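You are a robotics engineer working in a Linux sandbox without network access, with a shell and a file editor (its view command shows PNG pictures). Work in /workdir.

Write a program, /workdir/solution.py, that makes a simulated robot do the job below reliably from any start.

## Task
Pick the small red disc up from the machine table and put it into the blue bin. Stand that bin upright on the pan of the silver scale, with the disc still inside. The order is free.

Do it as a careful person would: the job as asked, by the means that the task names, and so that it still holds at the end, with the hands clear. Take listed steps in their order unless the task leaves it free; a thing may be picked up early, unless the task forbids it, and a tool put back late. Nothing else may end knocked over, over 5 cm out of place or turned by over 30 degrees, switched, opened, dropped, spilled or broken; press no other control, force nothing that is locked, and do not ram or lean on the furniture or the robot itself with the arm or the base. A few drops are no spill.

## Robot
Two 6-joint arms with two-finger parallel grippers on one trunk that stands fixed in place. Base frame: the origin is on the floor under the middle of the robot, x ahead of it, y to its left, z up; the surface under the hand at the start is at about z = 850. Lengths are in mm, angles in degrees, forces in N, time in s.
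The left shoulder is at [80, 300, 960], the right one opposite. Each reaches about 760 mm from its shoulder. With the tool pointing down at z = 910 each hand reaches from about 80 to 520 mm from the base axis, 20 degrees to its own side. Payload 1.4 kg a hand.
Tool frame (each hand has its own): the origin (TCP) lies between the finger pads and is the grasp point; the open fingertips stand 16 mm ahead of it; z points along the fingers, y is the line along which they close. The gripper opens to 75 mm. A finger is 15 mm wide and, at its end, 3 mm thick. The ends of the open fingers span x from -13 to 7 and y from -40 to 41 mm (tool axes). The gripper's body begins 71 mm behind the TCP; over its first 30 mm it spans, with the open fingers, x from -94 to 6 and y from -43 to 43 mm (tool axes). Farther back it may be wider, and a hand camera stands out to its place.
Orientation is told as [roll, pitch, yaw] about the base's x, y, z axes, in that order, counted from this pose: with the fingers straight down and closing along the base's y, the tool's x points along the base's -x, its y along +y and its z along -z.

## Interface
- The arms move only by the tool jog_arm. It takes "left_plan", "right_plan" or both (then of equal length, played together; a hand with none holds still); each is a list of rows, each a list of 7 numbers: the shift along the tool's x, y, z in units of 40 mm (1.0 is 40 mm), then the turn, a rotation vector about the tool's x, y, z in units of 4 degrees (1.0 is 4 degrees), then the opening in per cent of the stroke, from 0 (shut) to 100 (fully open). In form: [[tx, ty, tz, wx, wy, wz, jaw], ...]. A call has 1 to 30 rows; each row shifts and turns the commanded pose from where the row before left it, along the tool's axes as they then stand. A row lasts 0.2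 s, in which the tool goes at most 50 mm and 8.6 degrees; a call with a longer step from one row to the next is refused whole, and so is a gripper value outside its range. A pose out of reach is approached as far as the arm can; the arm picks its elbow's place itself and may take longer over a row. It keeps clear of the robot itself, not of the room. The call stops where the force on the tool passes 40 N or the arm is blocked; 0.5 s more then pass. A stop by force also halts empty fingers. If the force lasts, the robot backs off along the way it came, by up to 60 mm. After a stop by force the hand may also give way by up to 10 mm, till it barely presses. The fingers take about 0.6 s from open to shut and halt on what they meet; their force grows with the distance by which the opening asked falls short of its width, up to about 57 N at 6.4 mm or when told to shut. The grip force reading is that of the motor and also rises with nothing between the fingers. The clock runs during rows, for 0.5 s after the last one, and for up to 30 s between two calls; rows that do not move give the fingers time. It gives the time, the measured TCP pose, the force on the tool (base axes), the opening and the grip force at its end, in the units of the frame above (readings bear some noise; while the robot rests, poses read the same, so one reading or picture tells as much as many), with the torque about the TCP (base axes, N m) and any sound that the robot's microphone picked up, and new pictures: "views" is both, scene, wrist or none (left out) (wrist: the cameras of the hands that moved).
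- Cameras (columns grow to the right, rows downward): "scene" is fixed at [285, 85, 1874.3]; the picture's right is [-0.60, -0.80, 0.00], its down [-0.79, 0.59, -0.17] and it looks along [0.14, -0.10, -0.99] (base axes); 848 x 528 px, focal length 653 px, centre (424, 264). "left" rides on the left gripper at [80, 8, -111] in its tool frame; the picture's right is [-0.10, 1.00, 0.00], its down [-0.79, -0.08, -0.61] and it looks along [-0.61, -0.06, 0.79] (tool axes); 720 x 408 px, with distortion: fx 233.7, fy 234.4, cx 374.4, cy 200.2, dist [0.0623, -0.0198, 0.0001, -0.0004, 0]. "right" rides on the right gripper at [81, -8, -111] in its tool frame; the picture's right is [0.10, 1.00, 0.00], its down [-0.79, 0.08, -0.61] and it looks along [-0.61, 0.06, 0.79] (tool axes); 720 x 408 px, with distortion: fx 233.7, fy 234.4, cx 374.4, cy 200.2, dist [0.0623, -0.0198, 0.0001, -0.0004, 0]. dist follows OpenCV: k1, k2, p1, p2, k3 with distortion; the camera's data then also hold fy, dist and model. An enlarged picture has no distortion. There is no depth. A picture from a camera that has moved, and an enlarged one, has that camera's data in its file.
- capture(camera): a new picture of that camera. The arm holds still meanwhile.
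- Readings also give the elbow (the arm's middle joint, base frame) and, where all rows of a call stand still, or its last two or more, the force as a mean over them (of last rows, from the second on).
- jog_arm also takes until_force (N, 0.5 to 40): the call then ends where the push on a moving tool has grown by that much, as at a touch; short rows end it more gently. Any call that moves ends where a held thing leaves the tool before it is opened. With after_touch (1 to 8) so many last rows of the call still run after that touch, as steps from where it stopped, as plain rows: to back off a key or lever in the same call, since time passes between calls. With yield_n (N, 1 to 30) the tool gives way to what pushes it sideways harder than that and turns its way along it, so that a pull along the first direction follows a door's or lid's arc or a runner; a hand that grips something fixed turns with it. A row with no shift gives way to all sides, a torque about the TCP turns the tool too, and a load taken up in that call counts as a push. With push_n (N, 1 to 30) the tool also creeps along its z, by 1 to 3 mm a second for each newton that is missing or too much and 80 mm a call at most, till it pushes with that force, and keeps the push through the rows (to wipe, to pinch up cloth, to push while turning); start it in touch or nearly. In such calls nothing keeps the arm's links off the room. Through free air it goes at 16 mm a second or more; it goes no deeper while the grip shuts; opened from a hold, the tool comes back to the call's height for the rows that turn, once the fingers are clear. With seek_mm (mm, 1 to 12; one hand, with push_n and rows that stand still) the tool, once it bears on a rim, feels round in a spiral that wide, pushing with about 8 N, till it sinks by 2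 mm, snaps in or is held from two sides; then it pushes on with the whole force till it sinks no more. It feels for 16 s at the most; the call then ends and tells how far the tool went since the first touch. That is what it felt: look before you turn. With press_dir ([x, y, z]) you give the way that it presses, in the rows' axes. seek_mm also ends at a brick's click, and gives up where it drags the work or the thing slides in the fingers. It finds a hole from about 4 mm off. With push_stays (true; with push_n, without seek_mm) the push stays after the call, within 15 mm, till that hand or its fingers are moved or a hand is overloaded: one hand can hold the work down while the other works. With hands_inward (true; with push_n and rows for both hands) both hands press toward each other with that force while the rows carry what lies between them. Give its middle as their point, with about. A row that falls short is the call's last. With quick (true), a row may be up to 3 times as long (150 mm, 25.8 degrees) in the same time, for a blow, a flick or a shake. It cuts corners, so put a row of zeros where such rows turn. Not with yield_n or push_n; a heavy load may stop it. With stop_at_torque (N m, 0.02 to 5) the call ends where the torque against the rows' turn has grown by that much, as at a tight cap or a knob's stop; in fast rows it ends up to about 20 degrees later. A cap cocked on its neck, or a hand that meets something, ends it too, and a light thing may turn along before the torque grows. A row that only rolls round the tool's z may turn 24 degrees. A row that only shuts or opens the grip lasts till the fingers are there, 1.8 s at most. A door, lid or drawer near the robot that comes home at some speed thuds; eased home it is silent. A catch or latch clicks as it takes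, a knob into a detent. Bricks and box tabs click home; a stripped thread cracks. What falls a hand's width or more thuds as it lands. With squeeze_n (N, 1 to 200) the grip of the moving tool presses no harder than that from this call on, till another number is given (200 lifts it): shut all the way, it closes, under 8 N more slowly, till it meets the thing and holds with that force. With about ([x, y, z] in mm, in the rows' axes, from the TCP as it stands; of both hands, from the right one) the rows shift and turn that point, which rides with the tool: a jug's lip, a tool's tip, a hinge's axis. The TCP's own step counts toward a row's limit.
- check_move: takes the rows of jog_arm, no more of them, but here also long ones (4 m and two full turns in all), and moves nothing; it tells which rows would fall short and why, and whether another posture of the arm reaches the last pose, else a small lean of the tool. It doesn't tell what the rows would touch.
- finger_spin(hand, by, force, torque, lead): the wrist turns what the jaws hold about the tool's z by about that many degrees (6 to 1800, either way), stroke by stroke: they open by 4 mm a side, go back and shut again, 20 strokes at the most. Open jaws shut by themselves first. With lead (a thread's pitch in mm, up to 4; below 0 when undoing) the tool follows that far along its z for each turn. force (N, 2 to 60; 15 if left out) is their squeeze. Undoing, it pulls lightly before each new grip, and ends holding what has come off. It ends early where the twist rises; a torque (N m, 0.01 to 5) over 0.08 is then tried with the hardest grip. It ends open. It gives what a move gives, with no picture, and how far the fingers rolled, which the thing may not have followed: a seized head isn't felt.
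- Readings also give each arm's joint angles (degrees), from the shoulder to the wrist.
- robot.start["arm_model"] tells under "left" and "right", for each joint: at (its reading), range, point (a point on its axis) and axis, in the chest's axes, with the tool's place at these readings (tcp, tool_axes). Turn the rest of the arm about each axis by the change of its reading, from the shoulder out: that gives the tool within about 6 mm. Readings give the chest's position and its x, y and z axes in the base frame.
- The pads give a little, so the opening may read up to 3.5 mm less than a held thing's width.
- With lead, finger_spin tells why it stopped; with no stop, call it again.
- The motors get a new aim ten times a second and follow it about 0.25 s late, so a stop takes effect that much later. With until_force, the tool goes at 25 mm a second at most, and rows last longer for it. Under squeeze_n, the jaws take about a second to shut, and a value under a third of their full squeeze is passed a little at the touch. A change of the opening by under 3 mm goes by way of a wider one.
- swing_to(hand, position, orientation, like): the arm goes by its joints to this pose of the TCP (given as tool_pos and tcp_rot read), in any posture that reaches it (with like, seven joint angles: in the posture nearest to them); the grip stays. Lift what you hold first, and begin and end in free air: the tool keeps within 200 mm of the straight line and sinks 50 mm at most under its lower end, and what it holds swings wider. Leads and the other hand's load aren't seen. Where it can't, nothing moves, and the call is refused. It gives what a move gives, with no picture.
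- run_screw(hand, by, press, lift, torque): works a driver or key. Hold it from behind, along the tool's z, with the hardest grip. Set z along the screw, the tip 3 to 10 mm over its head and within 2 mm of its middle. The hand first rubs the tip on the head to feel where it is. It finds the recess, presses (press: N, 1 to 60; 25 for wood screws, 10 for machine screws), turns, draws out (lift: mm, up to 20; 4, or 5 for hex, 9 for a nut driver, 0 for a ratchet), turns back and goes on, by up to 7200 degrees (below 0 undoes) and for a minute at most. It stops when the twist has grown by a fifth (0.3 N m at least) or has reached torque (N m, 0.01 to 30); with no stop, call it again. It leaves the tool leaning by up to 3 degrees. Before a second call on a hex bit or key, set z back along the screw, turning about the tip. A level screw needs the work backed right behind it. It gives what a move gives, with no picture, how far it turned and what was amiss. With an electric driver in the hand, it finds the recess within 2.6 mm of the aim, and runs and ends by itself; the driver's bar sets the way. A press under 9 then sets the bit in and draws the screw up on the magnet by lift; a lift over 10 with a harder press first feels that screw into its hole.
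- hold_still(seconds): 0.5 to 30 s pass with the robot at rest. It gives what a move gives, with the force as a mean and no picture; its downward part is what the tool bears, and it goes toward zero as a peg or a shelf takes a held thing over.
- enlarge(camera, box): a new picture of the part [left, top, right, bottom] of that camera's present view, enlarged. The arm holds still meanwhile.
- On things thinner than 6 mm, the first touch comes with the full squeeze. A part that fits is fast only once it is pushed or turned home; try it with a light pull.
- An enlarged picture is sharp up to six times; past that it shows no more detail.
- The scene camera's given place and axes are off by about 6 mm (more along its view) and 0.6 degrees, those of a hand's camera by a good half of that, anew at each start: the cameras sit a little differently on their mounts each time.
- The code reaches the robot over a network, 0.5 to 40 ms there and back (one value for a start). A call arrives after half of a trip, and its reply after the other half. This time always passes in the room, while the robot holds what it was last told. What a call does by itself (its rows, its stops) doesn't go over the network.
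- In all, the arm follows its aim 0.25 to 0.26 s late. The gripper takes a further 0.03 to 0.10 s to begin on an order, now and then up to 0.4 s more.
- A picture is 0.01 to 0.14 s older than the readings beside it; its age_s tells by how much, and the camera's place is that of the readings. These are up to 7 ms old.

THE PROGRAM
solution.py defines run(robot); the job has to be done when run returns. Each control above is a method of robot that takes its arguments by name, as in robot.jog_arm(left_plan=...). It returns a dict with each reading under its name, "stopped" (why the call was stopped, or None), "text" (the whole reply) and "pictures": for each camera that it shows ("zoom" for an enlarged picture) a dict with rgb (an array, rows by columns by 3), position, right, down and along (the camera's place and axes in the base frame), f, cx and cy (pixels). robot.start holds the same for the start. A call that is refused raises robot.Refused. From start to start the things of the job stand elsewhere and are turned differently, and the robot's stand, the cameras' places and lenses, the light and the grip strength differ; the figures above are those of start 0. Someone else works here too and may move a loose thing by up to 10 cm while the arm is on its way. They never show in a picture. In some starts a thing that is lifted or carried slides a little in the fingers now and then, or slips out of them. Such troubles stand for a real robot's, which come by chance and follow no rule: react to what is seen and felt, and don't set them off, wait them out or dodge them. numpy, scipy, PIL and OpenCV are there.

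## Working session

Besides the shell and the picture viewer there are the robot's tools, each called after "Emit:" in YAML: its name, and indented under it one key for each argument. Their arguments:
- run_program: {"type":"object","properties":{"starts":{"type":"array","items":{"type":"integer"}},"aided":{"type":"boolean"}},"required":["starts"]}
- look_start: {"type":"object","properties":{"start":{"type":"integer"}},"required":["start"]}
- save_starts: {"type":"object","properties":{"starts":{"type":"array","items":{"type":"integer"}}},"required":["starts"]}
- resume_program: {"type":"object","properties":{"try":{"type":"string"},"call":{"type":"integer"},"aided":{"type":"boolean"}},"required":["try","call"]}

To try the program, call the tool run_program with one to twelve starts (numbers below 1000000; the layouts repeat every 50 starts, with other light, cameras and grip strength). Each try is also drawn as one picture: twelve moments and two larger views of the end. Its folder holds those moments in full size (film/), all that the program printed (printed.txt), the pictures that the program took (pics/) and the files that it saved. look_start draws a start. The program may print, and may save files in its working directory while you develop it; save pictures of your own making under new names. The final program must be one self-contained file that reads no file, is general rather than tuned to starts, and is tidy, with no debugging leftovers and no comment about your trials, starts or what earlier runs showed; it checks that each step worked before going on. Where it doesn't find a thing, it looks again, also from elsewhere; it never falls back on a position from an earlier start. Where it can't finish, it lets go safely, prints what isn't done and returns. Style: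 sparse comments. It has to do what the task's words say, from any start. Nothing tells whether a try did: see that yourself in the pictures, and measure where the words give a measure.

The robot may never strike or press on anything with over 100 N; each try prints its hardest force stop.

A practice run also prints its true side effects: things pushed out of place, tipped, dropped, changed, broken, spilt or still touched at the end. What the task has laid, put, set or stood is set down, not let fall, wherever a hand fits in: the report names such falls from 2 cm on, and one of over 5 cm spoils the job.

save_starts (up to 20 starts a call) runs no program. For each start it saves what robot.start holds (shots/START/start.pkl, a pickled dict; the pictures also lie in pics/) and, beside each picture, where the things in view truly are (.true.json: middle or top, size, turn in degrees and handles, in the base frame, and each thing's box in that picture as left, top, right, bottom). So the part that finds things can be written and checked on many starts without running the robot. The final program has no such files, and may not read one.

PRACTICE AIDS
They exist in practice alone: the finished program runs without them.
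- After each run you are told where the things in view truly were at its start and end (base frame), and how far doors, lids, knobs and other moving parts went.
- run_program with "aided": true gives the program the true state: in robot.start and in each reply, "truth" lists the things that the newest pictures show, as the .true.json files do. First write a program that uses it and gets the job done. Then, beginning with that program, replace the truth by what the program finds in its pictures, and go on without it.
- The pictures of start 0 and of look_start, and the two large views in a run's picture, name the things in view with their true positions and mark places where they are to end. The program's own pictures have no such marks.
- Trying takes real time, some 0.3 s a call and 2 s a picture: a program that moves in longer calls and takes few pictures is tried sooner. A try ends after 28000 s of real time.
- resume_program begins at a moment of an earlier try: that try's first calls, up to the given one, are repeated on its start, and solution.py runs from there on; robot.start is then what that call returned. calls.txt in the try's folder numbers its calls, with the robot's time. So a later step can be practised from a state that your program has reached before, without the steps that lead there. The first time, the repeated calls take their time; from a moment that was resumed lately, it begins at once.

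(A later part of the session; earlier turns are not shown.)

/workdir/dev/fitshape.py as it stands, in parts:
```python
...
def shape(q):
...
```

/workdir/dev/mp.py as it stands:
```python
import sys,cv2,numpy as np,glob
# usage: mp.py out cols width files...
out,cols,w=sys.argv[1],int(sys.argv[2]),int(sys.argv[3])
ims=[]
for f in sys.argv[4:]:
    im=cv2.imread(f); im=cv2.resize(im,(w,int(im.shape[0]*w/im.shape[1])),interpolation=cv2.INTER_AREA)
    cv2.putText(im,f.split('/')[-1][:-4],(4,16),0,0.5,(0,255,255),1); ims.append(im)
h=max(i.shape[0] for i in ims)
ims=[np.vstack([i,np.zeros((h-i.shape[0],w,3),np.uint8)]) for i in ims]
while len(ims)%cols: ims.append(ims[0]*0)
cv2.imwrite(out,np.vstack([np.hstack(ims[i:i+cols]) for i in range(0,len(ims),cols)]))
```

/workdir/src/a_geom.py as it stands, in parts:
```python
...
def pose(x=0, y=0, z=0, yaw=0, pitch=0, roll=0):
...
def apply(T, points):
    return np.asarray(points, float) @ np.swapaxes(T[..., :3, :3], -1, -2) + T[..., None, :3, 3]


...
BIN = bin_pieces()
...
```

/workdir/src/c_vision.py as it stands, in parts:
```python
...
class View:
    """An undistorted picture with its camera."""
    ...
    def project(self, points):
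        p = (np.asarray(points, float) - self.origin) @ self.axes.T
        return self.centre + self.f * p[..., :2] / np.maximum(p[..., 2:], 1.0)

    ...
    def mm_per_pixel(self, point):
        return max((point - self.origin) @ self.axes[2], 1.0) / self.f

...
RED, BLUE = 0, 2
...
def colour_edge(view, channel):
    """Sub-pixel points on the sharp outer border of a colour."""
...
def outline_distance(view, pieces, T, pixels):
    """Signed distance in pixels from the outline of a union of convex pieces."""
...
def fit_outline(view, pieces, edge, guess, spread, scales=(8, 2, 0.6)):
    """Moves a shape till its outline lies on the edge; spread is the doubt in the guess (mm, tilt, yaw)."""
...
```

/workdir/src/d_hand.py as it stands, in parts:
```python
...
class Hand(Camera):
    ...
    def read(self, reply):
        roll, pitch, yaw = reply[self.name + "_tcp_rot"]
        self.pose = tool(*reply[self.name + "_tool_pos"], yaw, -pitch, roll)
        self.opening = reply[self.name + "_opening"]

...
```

```bash
cd /workdir; cat > dev/ov.py <<'E'
"""ov.py run out cols width ids... : pictures with colour edges drawn"""
import sys,json,glob
exec(open('src/a_geom.py').read()+open('src/c_vision.py').read())
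log=print
def load(run,i):
    f=glob.glob(f'runs/{run}/pics/{int(i):03d}_*.png')[0]
    d=json.load(open(f[:-4]+'.json')); d['rgb']=cv2.imread(f)[...,::-1].copy(); return d
if __name__=='__main__':
    run,out,cols,w=sys.argv[1:5]; fs=[]
    for i in sys.argv[5:]:
        v=View(load(run,i)); im=v.rgb[...,::-1].copy()
        for ch,c in((RED,(0,255,0)),(BLUE,(0,255,255))):
            for p in colour_edge(v,ch): cv2.circle(im,(int(round(p[0])),int(round(p[1]))),1,c,-1)
        cv2.imwrite(f'/tmp/ov_{i}.png',im); fs.append(f'/tmp/ov_{i}.png')
    import subprocess; subprocess.run(['python','dev/mp.py',out,cols,w]+fs)
E
ls runs/010_start11/pics | grep png | head -16 | tr '\n' ' '; ls runs/010_start23/pics | grep png | tr '\n' ' '; cat runs/010_start23/pics/$(ls runs/010_start23/pics | grep json | tail -1) | head -c 600
```

```text
000_left.png 000_right.png 000_scene.png 004_scene.png 005_zoom.png 006_zoom.png 009_zoom.png 010_zoom.png 014_zoom.png 017_zoom.png 019_zoom.png 024_zoom.png 026_zoom.png 030_zoom.png 032_zoom.png 040_zoom.png 000_left.png 000_right.png 000_scene.png 004_scene.png 005_zoom.png 006_zoom.png 009_zoom.png 010_zoom.png 014_zoom.png 015_zoom.png 017_scene.png 018_zoom.png 019_zoom.png 022_zoom.png 025_zoom.png 032_zoom.png 034_zoom.png 040_zoom.png 043_zoom.png 045_zoom.png 048_zoom.png 055_scene.png 056_zoom.png 057_zoom.png 060_zoom.png 061_zoom.png 064_zoom.png 065_zoom.png 069_zoom.png 070_zoom.png 077_zoom.png 081_zoom.png 082_zoom.png 085_zoom.png 096_scene.png 097_zoom.png 098_zoom.png {"position": [244.6, -86.5, 1817.8], "right": [0.5674, -0.8234, 0.0], "down": [-0.7948, -0.5477, -0.2616], "along": [0.2154, 0.1484, -0.9652], "f": 3907.9, "cx": -537.7, "cy": 441.8, "age_s": 0.045}
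```

```bash
cd /workdir; python dev/ov.py 010_start11 /tmp/m1.png 3 600 14 17 19 24 26 32; python dev/ov.py 010_start23 /tmp/m2.png 3 620 40 43 45 48 61 65 70 81 82
```

```text
(no output)
```

View /tmp/m1.png

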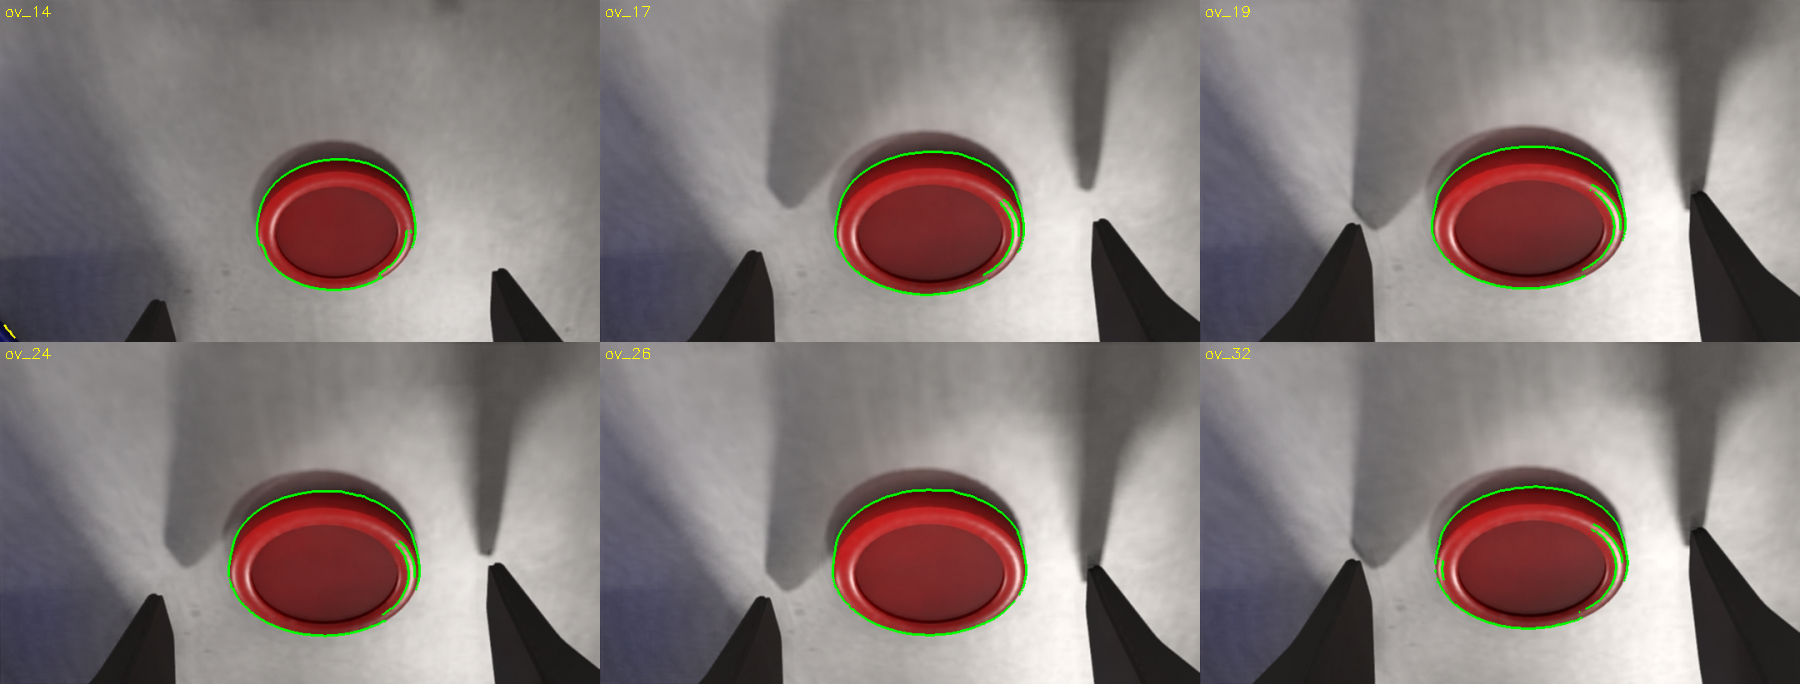

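View /tmp/m2.png

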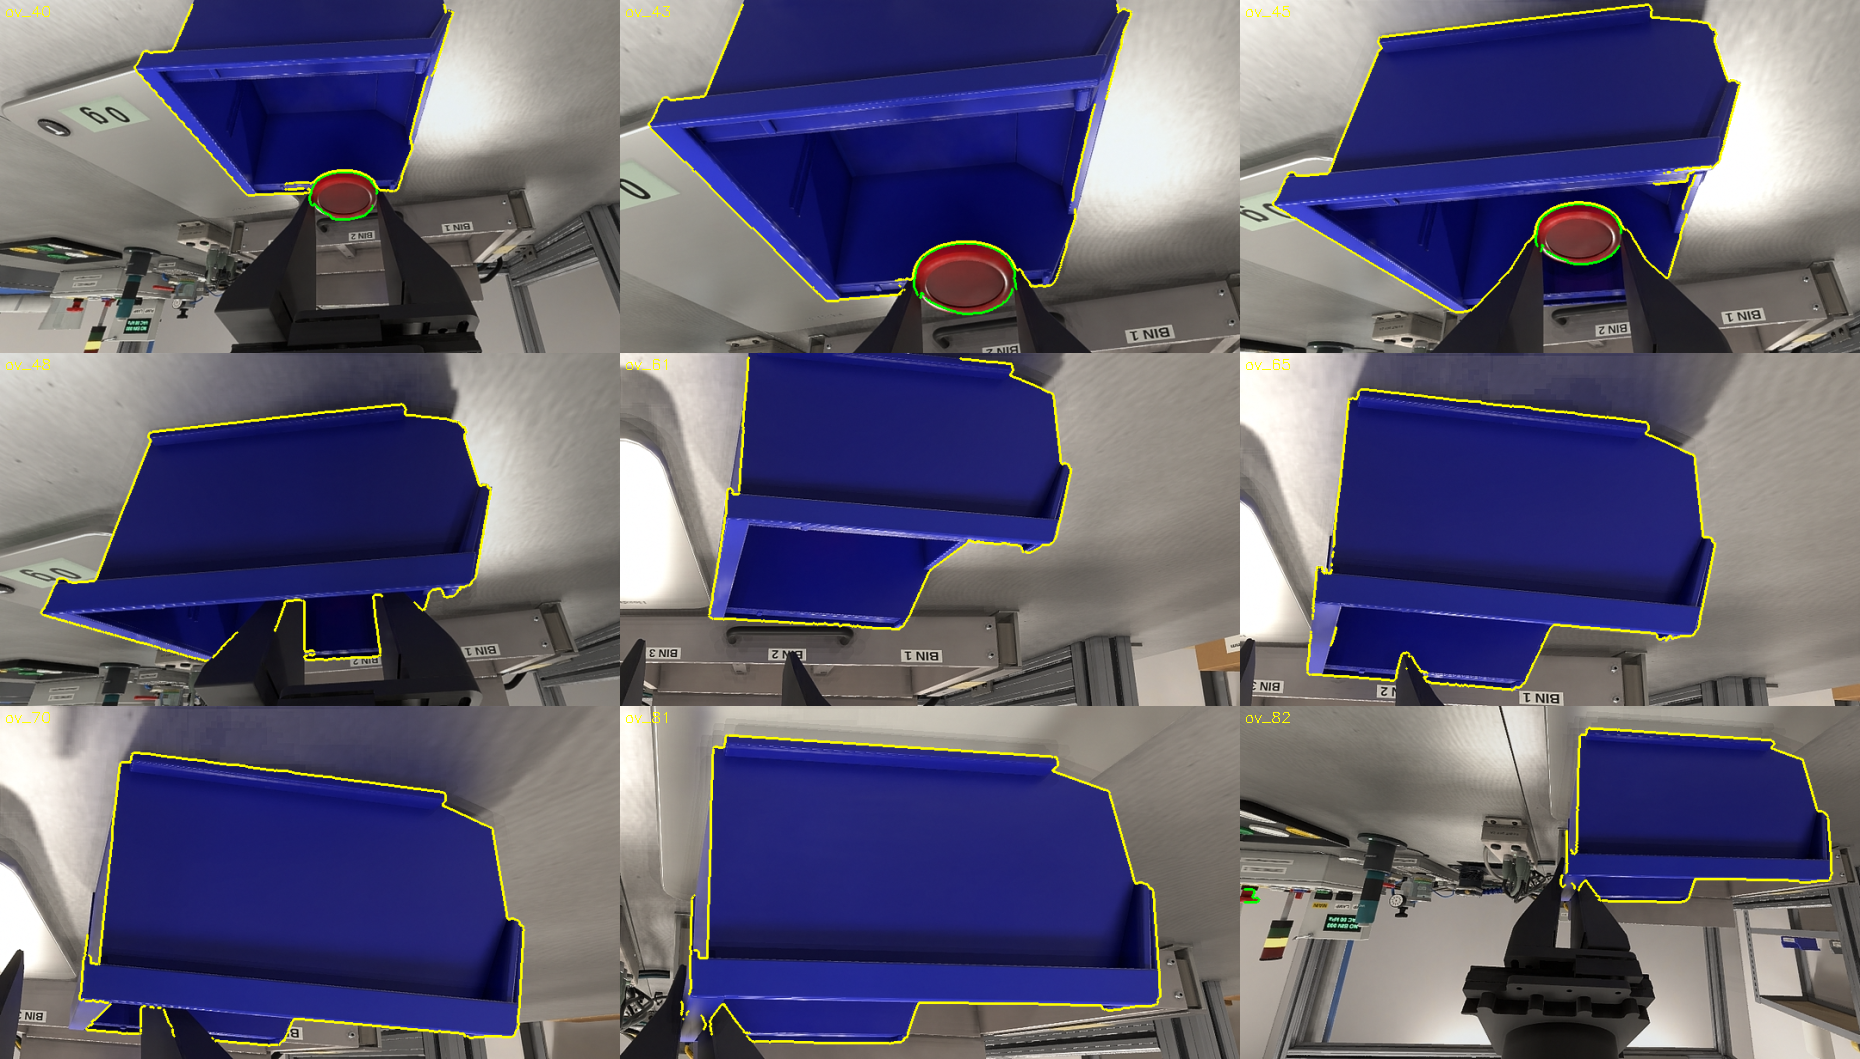

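```bash
cd /workdir; cat > dev/ovfit.py <<'E'
import sys
sys.argv,args=sys.argv[:1],sys.argv[1:]
exec(open('dev/ov.py').read().split("if __name__")[0])
def overlay(v,T,edge,out):
    im=v.rgb[...,::-1].copy(); m=np.zeros(im.shape[:2],np.uint8)
    for p in BIN:
        c=v.project(apply(T,p)); cv2.fillConvexPoly(m,cv2.convexHull(np.round(c*16).astype(np.int32)),255,shift=4)
    cv2.drawContours(im,cv2.findContours(m,cv2.RETR_LIST,cv2.CHAIN_APPROX_NONE)[0],-1,(0,0,255),1)
    d=outline_distance(v,BIN,T,edge)*v.mm_per_pixel(T[:3,3])
    for p,e in zip(edge,d):
        if abs(e)>0.8: cv2.circle(im,(int(round(p[0])),int(round(p[1]))),1,(0,255,255) if e>0 else (0,255,0),-1)
    cv2.imwrite(out,im)
for i,g in ((45,pose(522.6,69.7,853.2,166.6)),(61,pose(527.4,58.7,841.7,169.6)),(65,pose(530.6,56.8,842.5,169.7)),(81,pose(620.5,-118.9,883.2,179.8))):
    v=View(load('010_start23',i)); e=colour_edge(v,BLUE)
    f=fit_outline(v,BIN,e,g,(8,3,2),(4,1.5,.6)); print(f.match,f.pose[:3,3])
    overlay(v,f.pose,e,f'/tmp/of_{i}.png')
E
python dev/ovfit.py; python dev/mp.py /tmp/m1.png 2 900 /tmp/of_{45,61,65,81}.png
```

```text
0.5671083336338654 [518.9618764   66.17474184 851.31577516]
0.6491552744100823 [527.42048682  58.66149977 841.6737583 ]
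0.6778881586329248 [530.55228622  56.80242578 842.50367529]
0.6291083140648364 [ 620.47760923 -118.86093473  883.18940345]
```

View /tmp/m1.png

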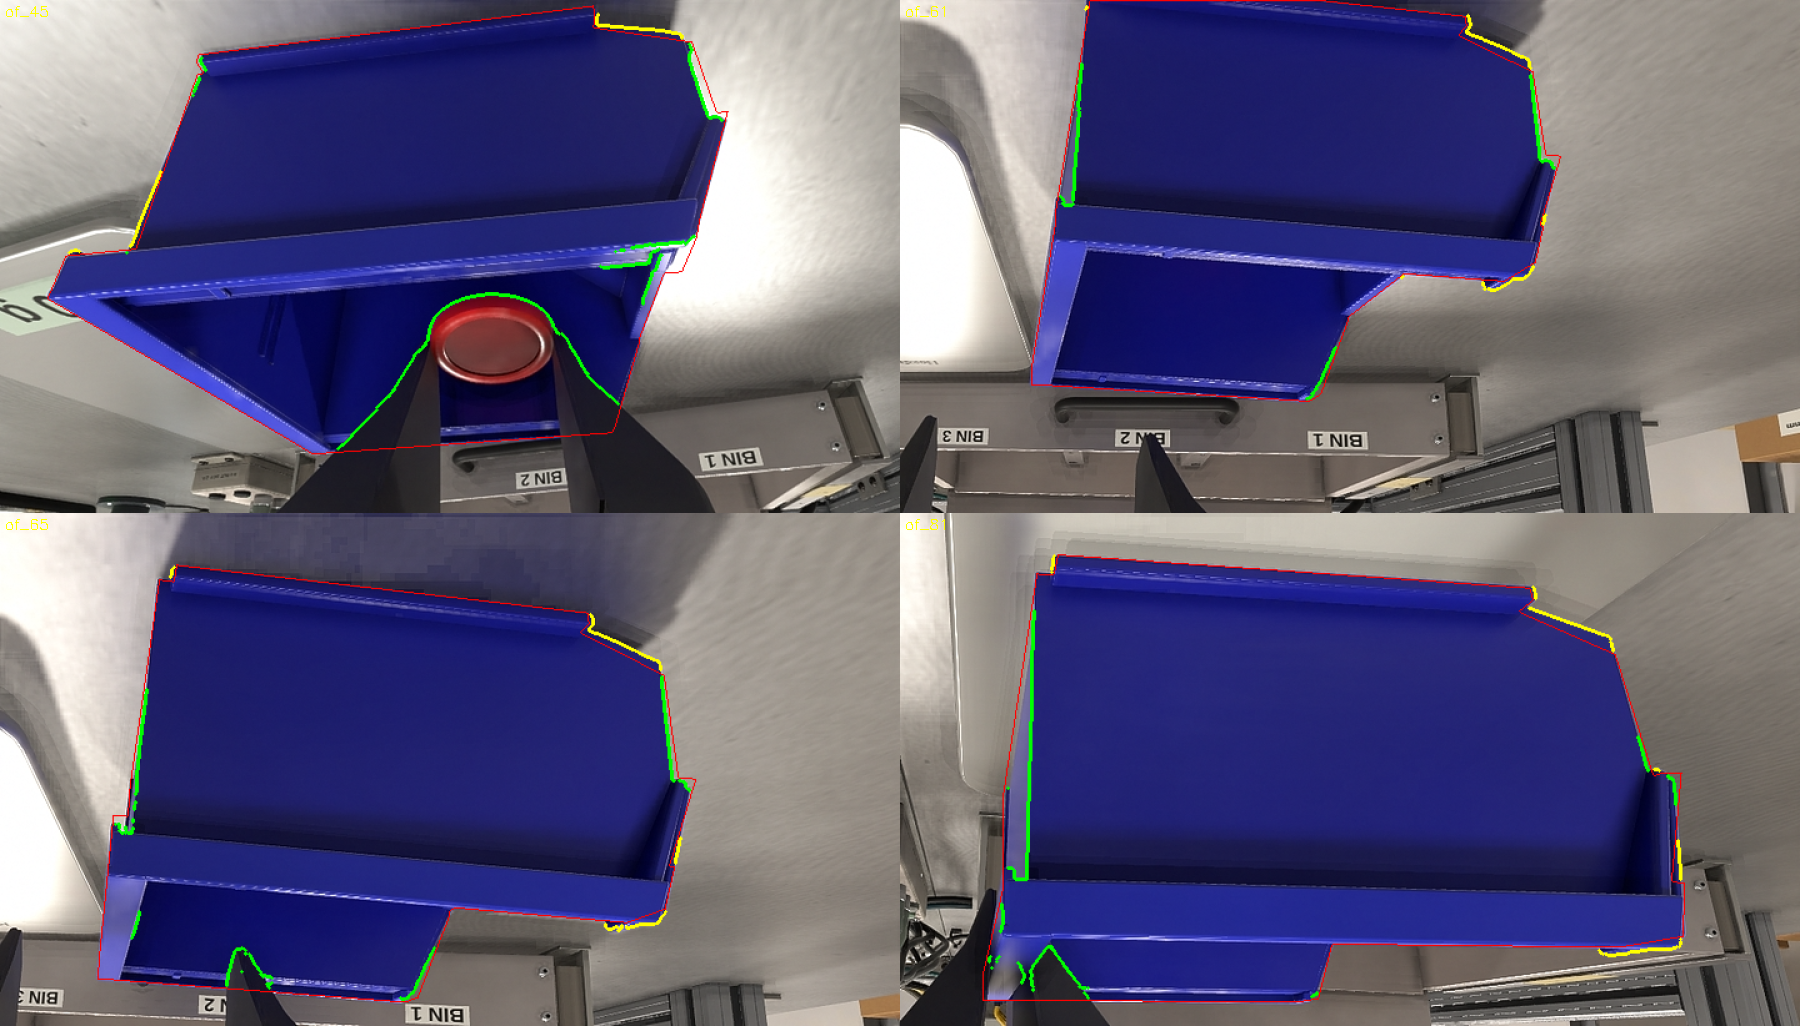

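```bash
cd /workdir; grep -n -E "HELD|SCALE|rescale|SURVEY|search|RELEASE|TAKE|^bin|offset" runs/010_start11/log.txt | tail -26 | cut -c1-200; grep -E "right t" runs/010_start11/log.txt | tail -16 | cut -c1-170
```

```text
177:   offset [-0.7 10.1 -3.9] [-2.8  1.8 -0.0]
212:bin left [460.9  32.7 853.3] [-0.7  1.0] 95.9 0.87 298
213:   offset [-1.8 12.0  3.3] [-0.7  1.0 -1.1]
217:bin left [461.6  32.7 853.9] [-0.8  0.6] 95.8 0.83 277
223:bin left [462.3  34.2 853.5] [-1.3  1.8] 96.0 0.75 374
226:bin left [462.5  35.7 852.6] [-1.5  2.8] 95.5 0.66 370
230:   RELEASE miss 0.8 [-0.2 -0.6  0.6]
234:rescale 0.50 [ 555.9 -174.3    0.2]
235:search scene [460.6  19.7 864.2] [-0.2  0.1] ['97 0.97', '-83 0.69', '97 0.97', '-83 0.69', '-83 0.68', '97 0.97'] 416
237:SURVEY bin [462.8  20.4 850.0] 97.0 0.0 disc [472.7   8.8 853.0] [array([493.1, 305.1])] off pan 215.8
241:bin right [469.1  37.0 855.4] [0.9 0.2] 91.1 0.75 385
242:   offset [ 6.3 16.7  5.4] [ 0.9  0.2 -5.9]
244:bin right [467.9  38.2 855.5] [2.6 0.3] 91.6 0.73 397
247:bin right [468.6  37.3 855.2] [2.7 0.5] 91.4 0.71 409
249:   TAKE miss 2.3 [0.2 1.2 2.0]
252:bin right [467.6  34.2 897.1] [0.8 0.5] 91.4 0.81 427
253:   HELD change [0.6 0.1 0.1] [-0.2 -0.1  0.1]
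255:bin right [ 560.4 -158.2  898.2] [0.5 0.5] 84.5 0.69 414
256:   HELD change [-0.2 -0.0  0.3] [-0.0  0.2  0.1]
257:rescale 0.05 [ 531.4 -141.3    1.8]
258:   SCALE shift None
261:bin right [ 560.5 -158.3  892.1] [0.4 0.6] 84.6 0.69 416
262:   HELD change [ 0.0 -0.0 -0.1] [-0.1 -0.1  0.1]
271:rescale 0.43 [ 556.0 -174.3    0.2]
272:search scene [ 570.4 -174.6  845.1] [ 3.5 -5.1] ['92 0.81', '-87 0.48', '174 0.46', '-2 0.43', '174 0.46', '-2 0.43'] 344
274:SURVEY bin [ 564.3 -171.7  868.0] 91.6 0.0 disc [ 567.6 -186.4  871.0] [array([493.1, 305.1])] off pan 8.7
   right t 221.3 4 cmd [469.7 -12.2 917.2   0.4  24.7   2.9] err [ 0.0  0.8  7.5 -0.2  0.8  0.1] m50 F [-1.2, -0.1, 1.4] op 56.2 0.0  
   right t 222.2 2 cmd [469.6 -12.9 910.5   0.4  24.7   2.9] err [ 0.3  1.9  6.6 -0.2  0.9  0.1] m53 F [-0.3, 0.0, 1.7] op 56.2 0.1  
   right t 223.4 2 cmd [470.3 -13.1 917.0   0.2  24.5   2.9] err [-1.1  0.1  2.0  0.0  0.4 -0.0] m49 F [-5.8, -3.8, -1.5] op 56.2 0.0  
   right t 225.2 4 cmd [470.3 -13.1 917.0   0.2  24.5   2.9] err [-1.1  0.1  2.5  0.0  0.2  0.2] m49 F [-4.5, -2.6, 0.6] op 9.1 50.7  [('left_mean force', [-0.97, -1.45, 
   right t 226.6 4 cmd [469.0 -11.2 963.2   0.7  25.0   1.2] err [-0.8 -3.6 -0.6  0.1 -0.4  0.1] m26 F [-6.9, -6.3, -5.2] op 9.1 50.7  
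   right t 230.1 13 cmd [ 556.5 -206.4  962.9   -6.3   24.9    1.4] err [-1.6  0.1  0.9  0.3 -0.1 -0.5] m28 F [-1.7, -0.5, -2.2] op 9.1 51.0  
   right t 232.3 2 cmd [ 556.1 -206.2  958.6   -6.4   25.1    1.4] err [-1.9 -0.1 -2.4  0.4 -0.7 -0.5] m31 F [3.3, 0.9, 1.1] op 9.1 51.1  
   right t 233.3 2 cmd [ 557.8 -206.1  960.7   -6.4   25.1    1.4] err [-2.7 -0.4 -3.0  0.3 -0.5 -0.5] m29 F [-5.2, -0.7, -2.7] op 9.1 50.3  
   right t 234.5 2 cmd [ 557.8 -206.1  950.7   -6.4   25.1    1.4] err [-2.3  0.0 -2.3  0.4 -0.6 -0.5] m34 F [8.5, 1.9, 1.5] op 9.1 51.1  
   right t 235.4 2 cmd [ 557.8 -206.1  945.7   -6.4   25.1    1.4] err [-2.2 -0.1 -2.3  0.4 -0.7 -0.5] m36 F [4.0, 1.2, 2.3] op 9.1 50.5  
   right t 236.4 2 cmd [ 557.8 -206.1  940.7   -6.4   25.1    1.4] err [-1.4  0.3 -2.5  0.3 -0.6 -0.5] m38 F [5.4, 1.6, 0.8] op 9.1 51.0  
   right t 237.4 2 cmd [ 557.8 -206.1  935.7   -6.4   25.1    1.4] err [-0.6  0.7  0.9  0.2 -0.3  0.1] m41 F [7.3, 1.5, 3.2] op 9.1 51.4  
   right t 238.3 2 cmd [ 557.8 -206.1  930.7   -6.4   25.1    1.4] err [-0.3  0.9  4.6  0.1 -0.1  0.5] m43 F [7.3, 0.6, 4.0] op 9.1 51.0  
   right t 240.1 4 cmd [ 557.8 -206.1  930.7   -6.4   25.1    1.4] err [-0.6 -0.5  1.3 -0.1  0.0  0.2] m43 F [-0.2, -0.1, 0.2] op 55.9 0.0  [('left_mean force', [-0.84, -
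   right t 241.6 5 cmd [ 534.5 -204.8  980.5   -6.4   25.1    1.4] err [ -0.1  -1.4 -10.6   0.2  -1.1   0.0] m38 F [-3.3, -1.6, -4.0] op 55.9 0.1  
   right t 244.7 12 cmd [ 270.0 -440.0 1000.0  -20.0   10.0   -0.0] err [-0.1 -2.8 -1.7  0.0  0.1 -0.4] m33 F [-0.4, 1.4, -0.8] op 55.9 0.0  
```

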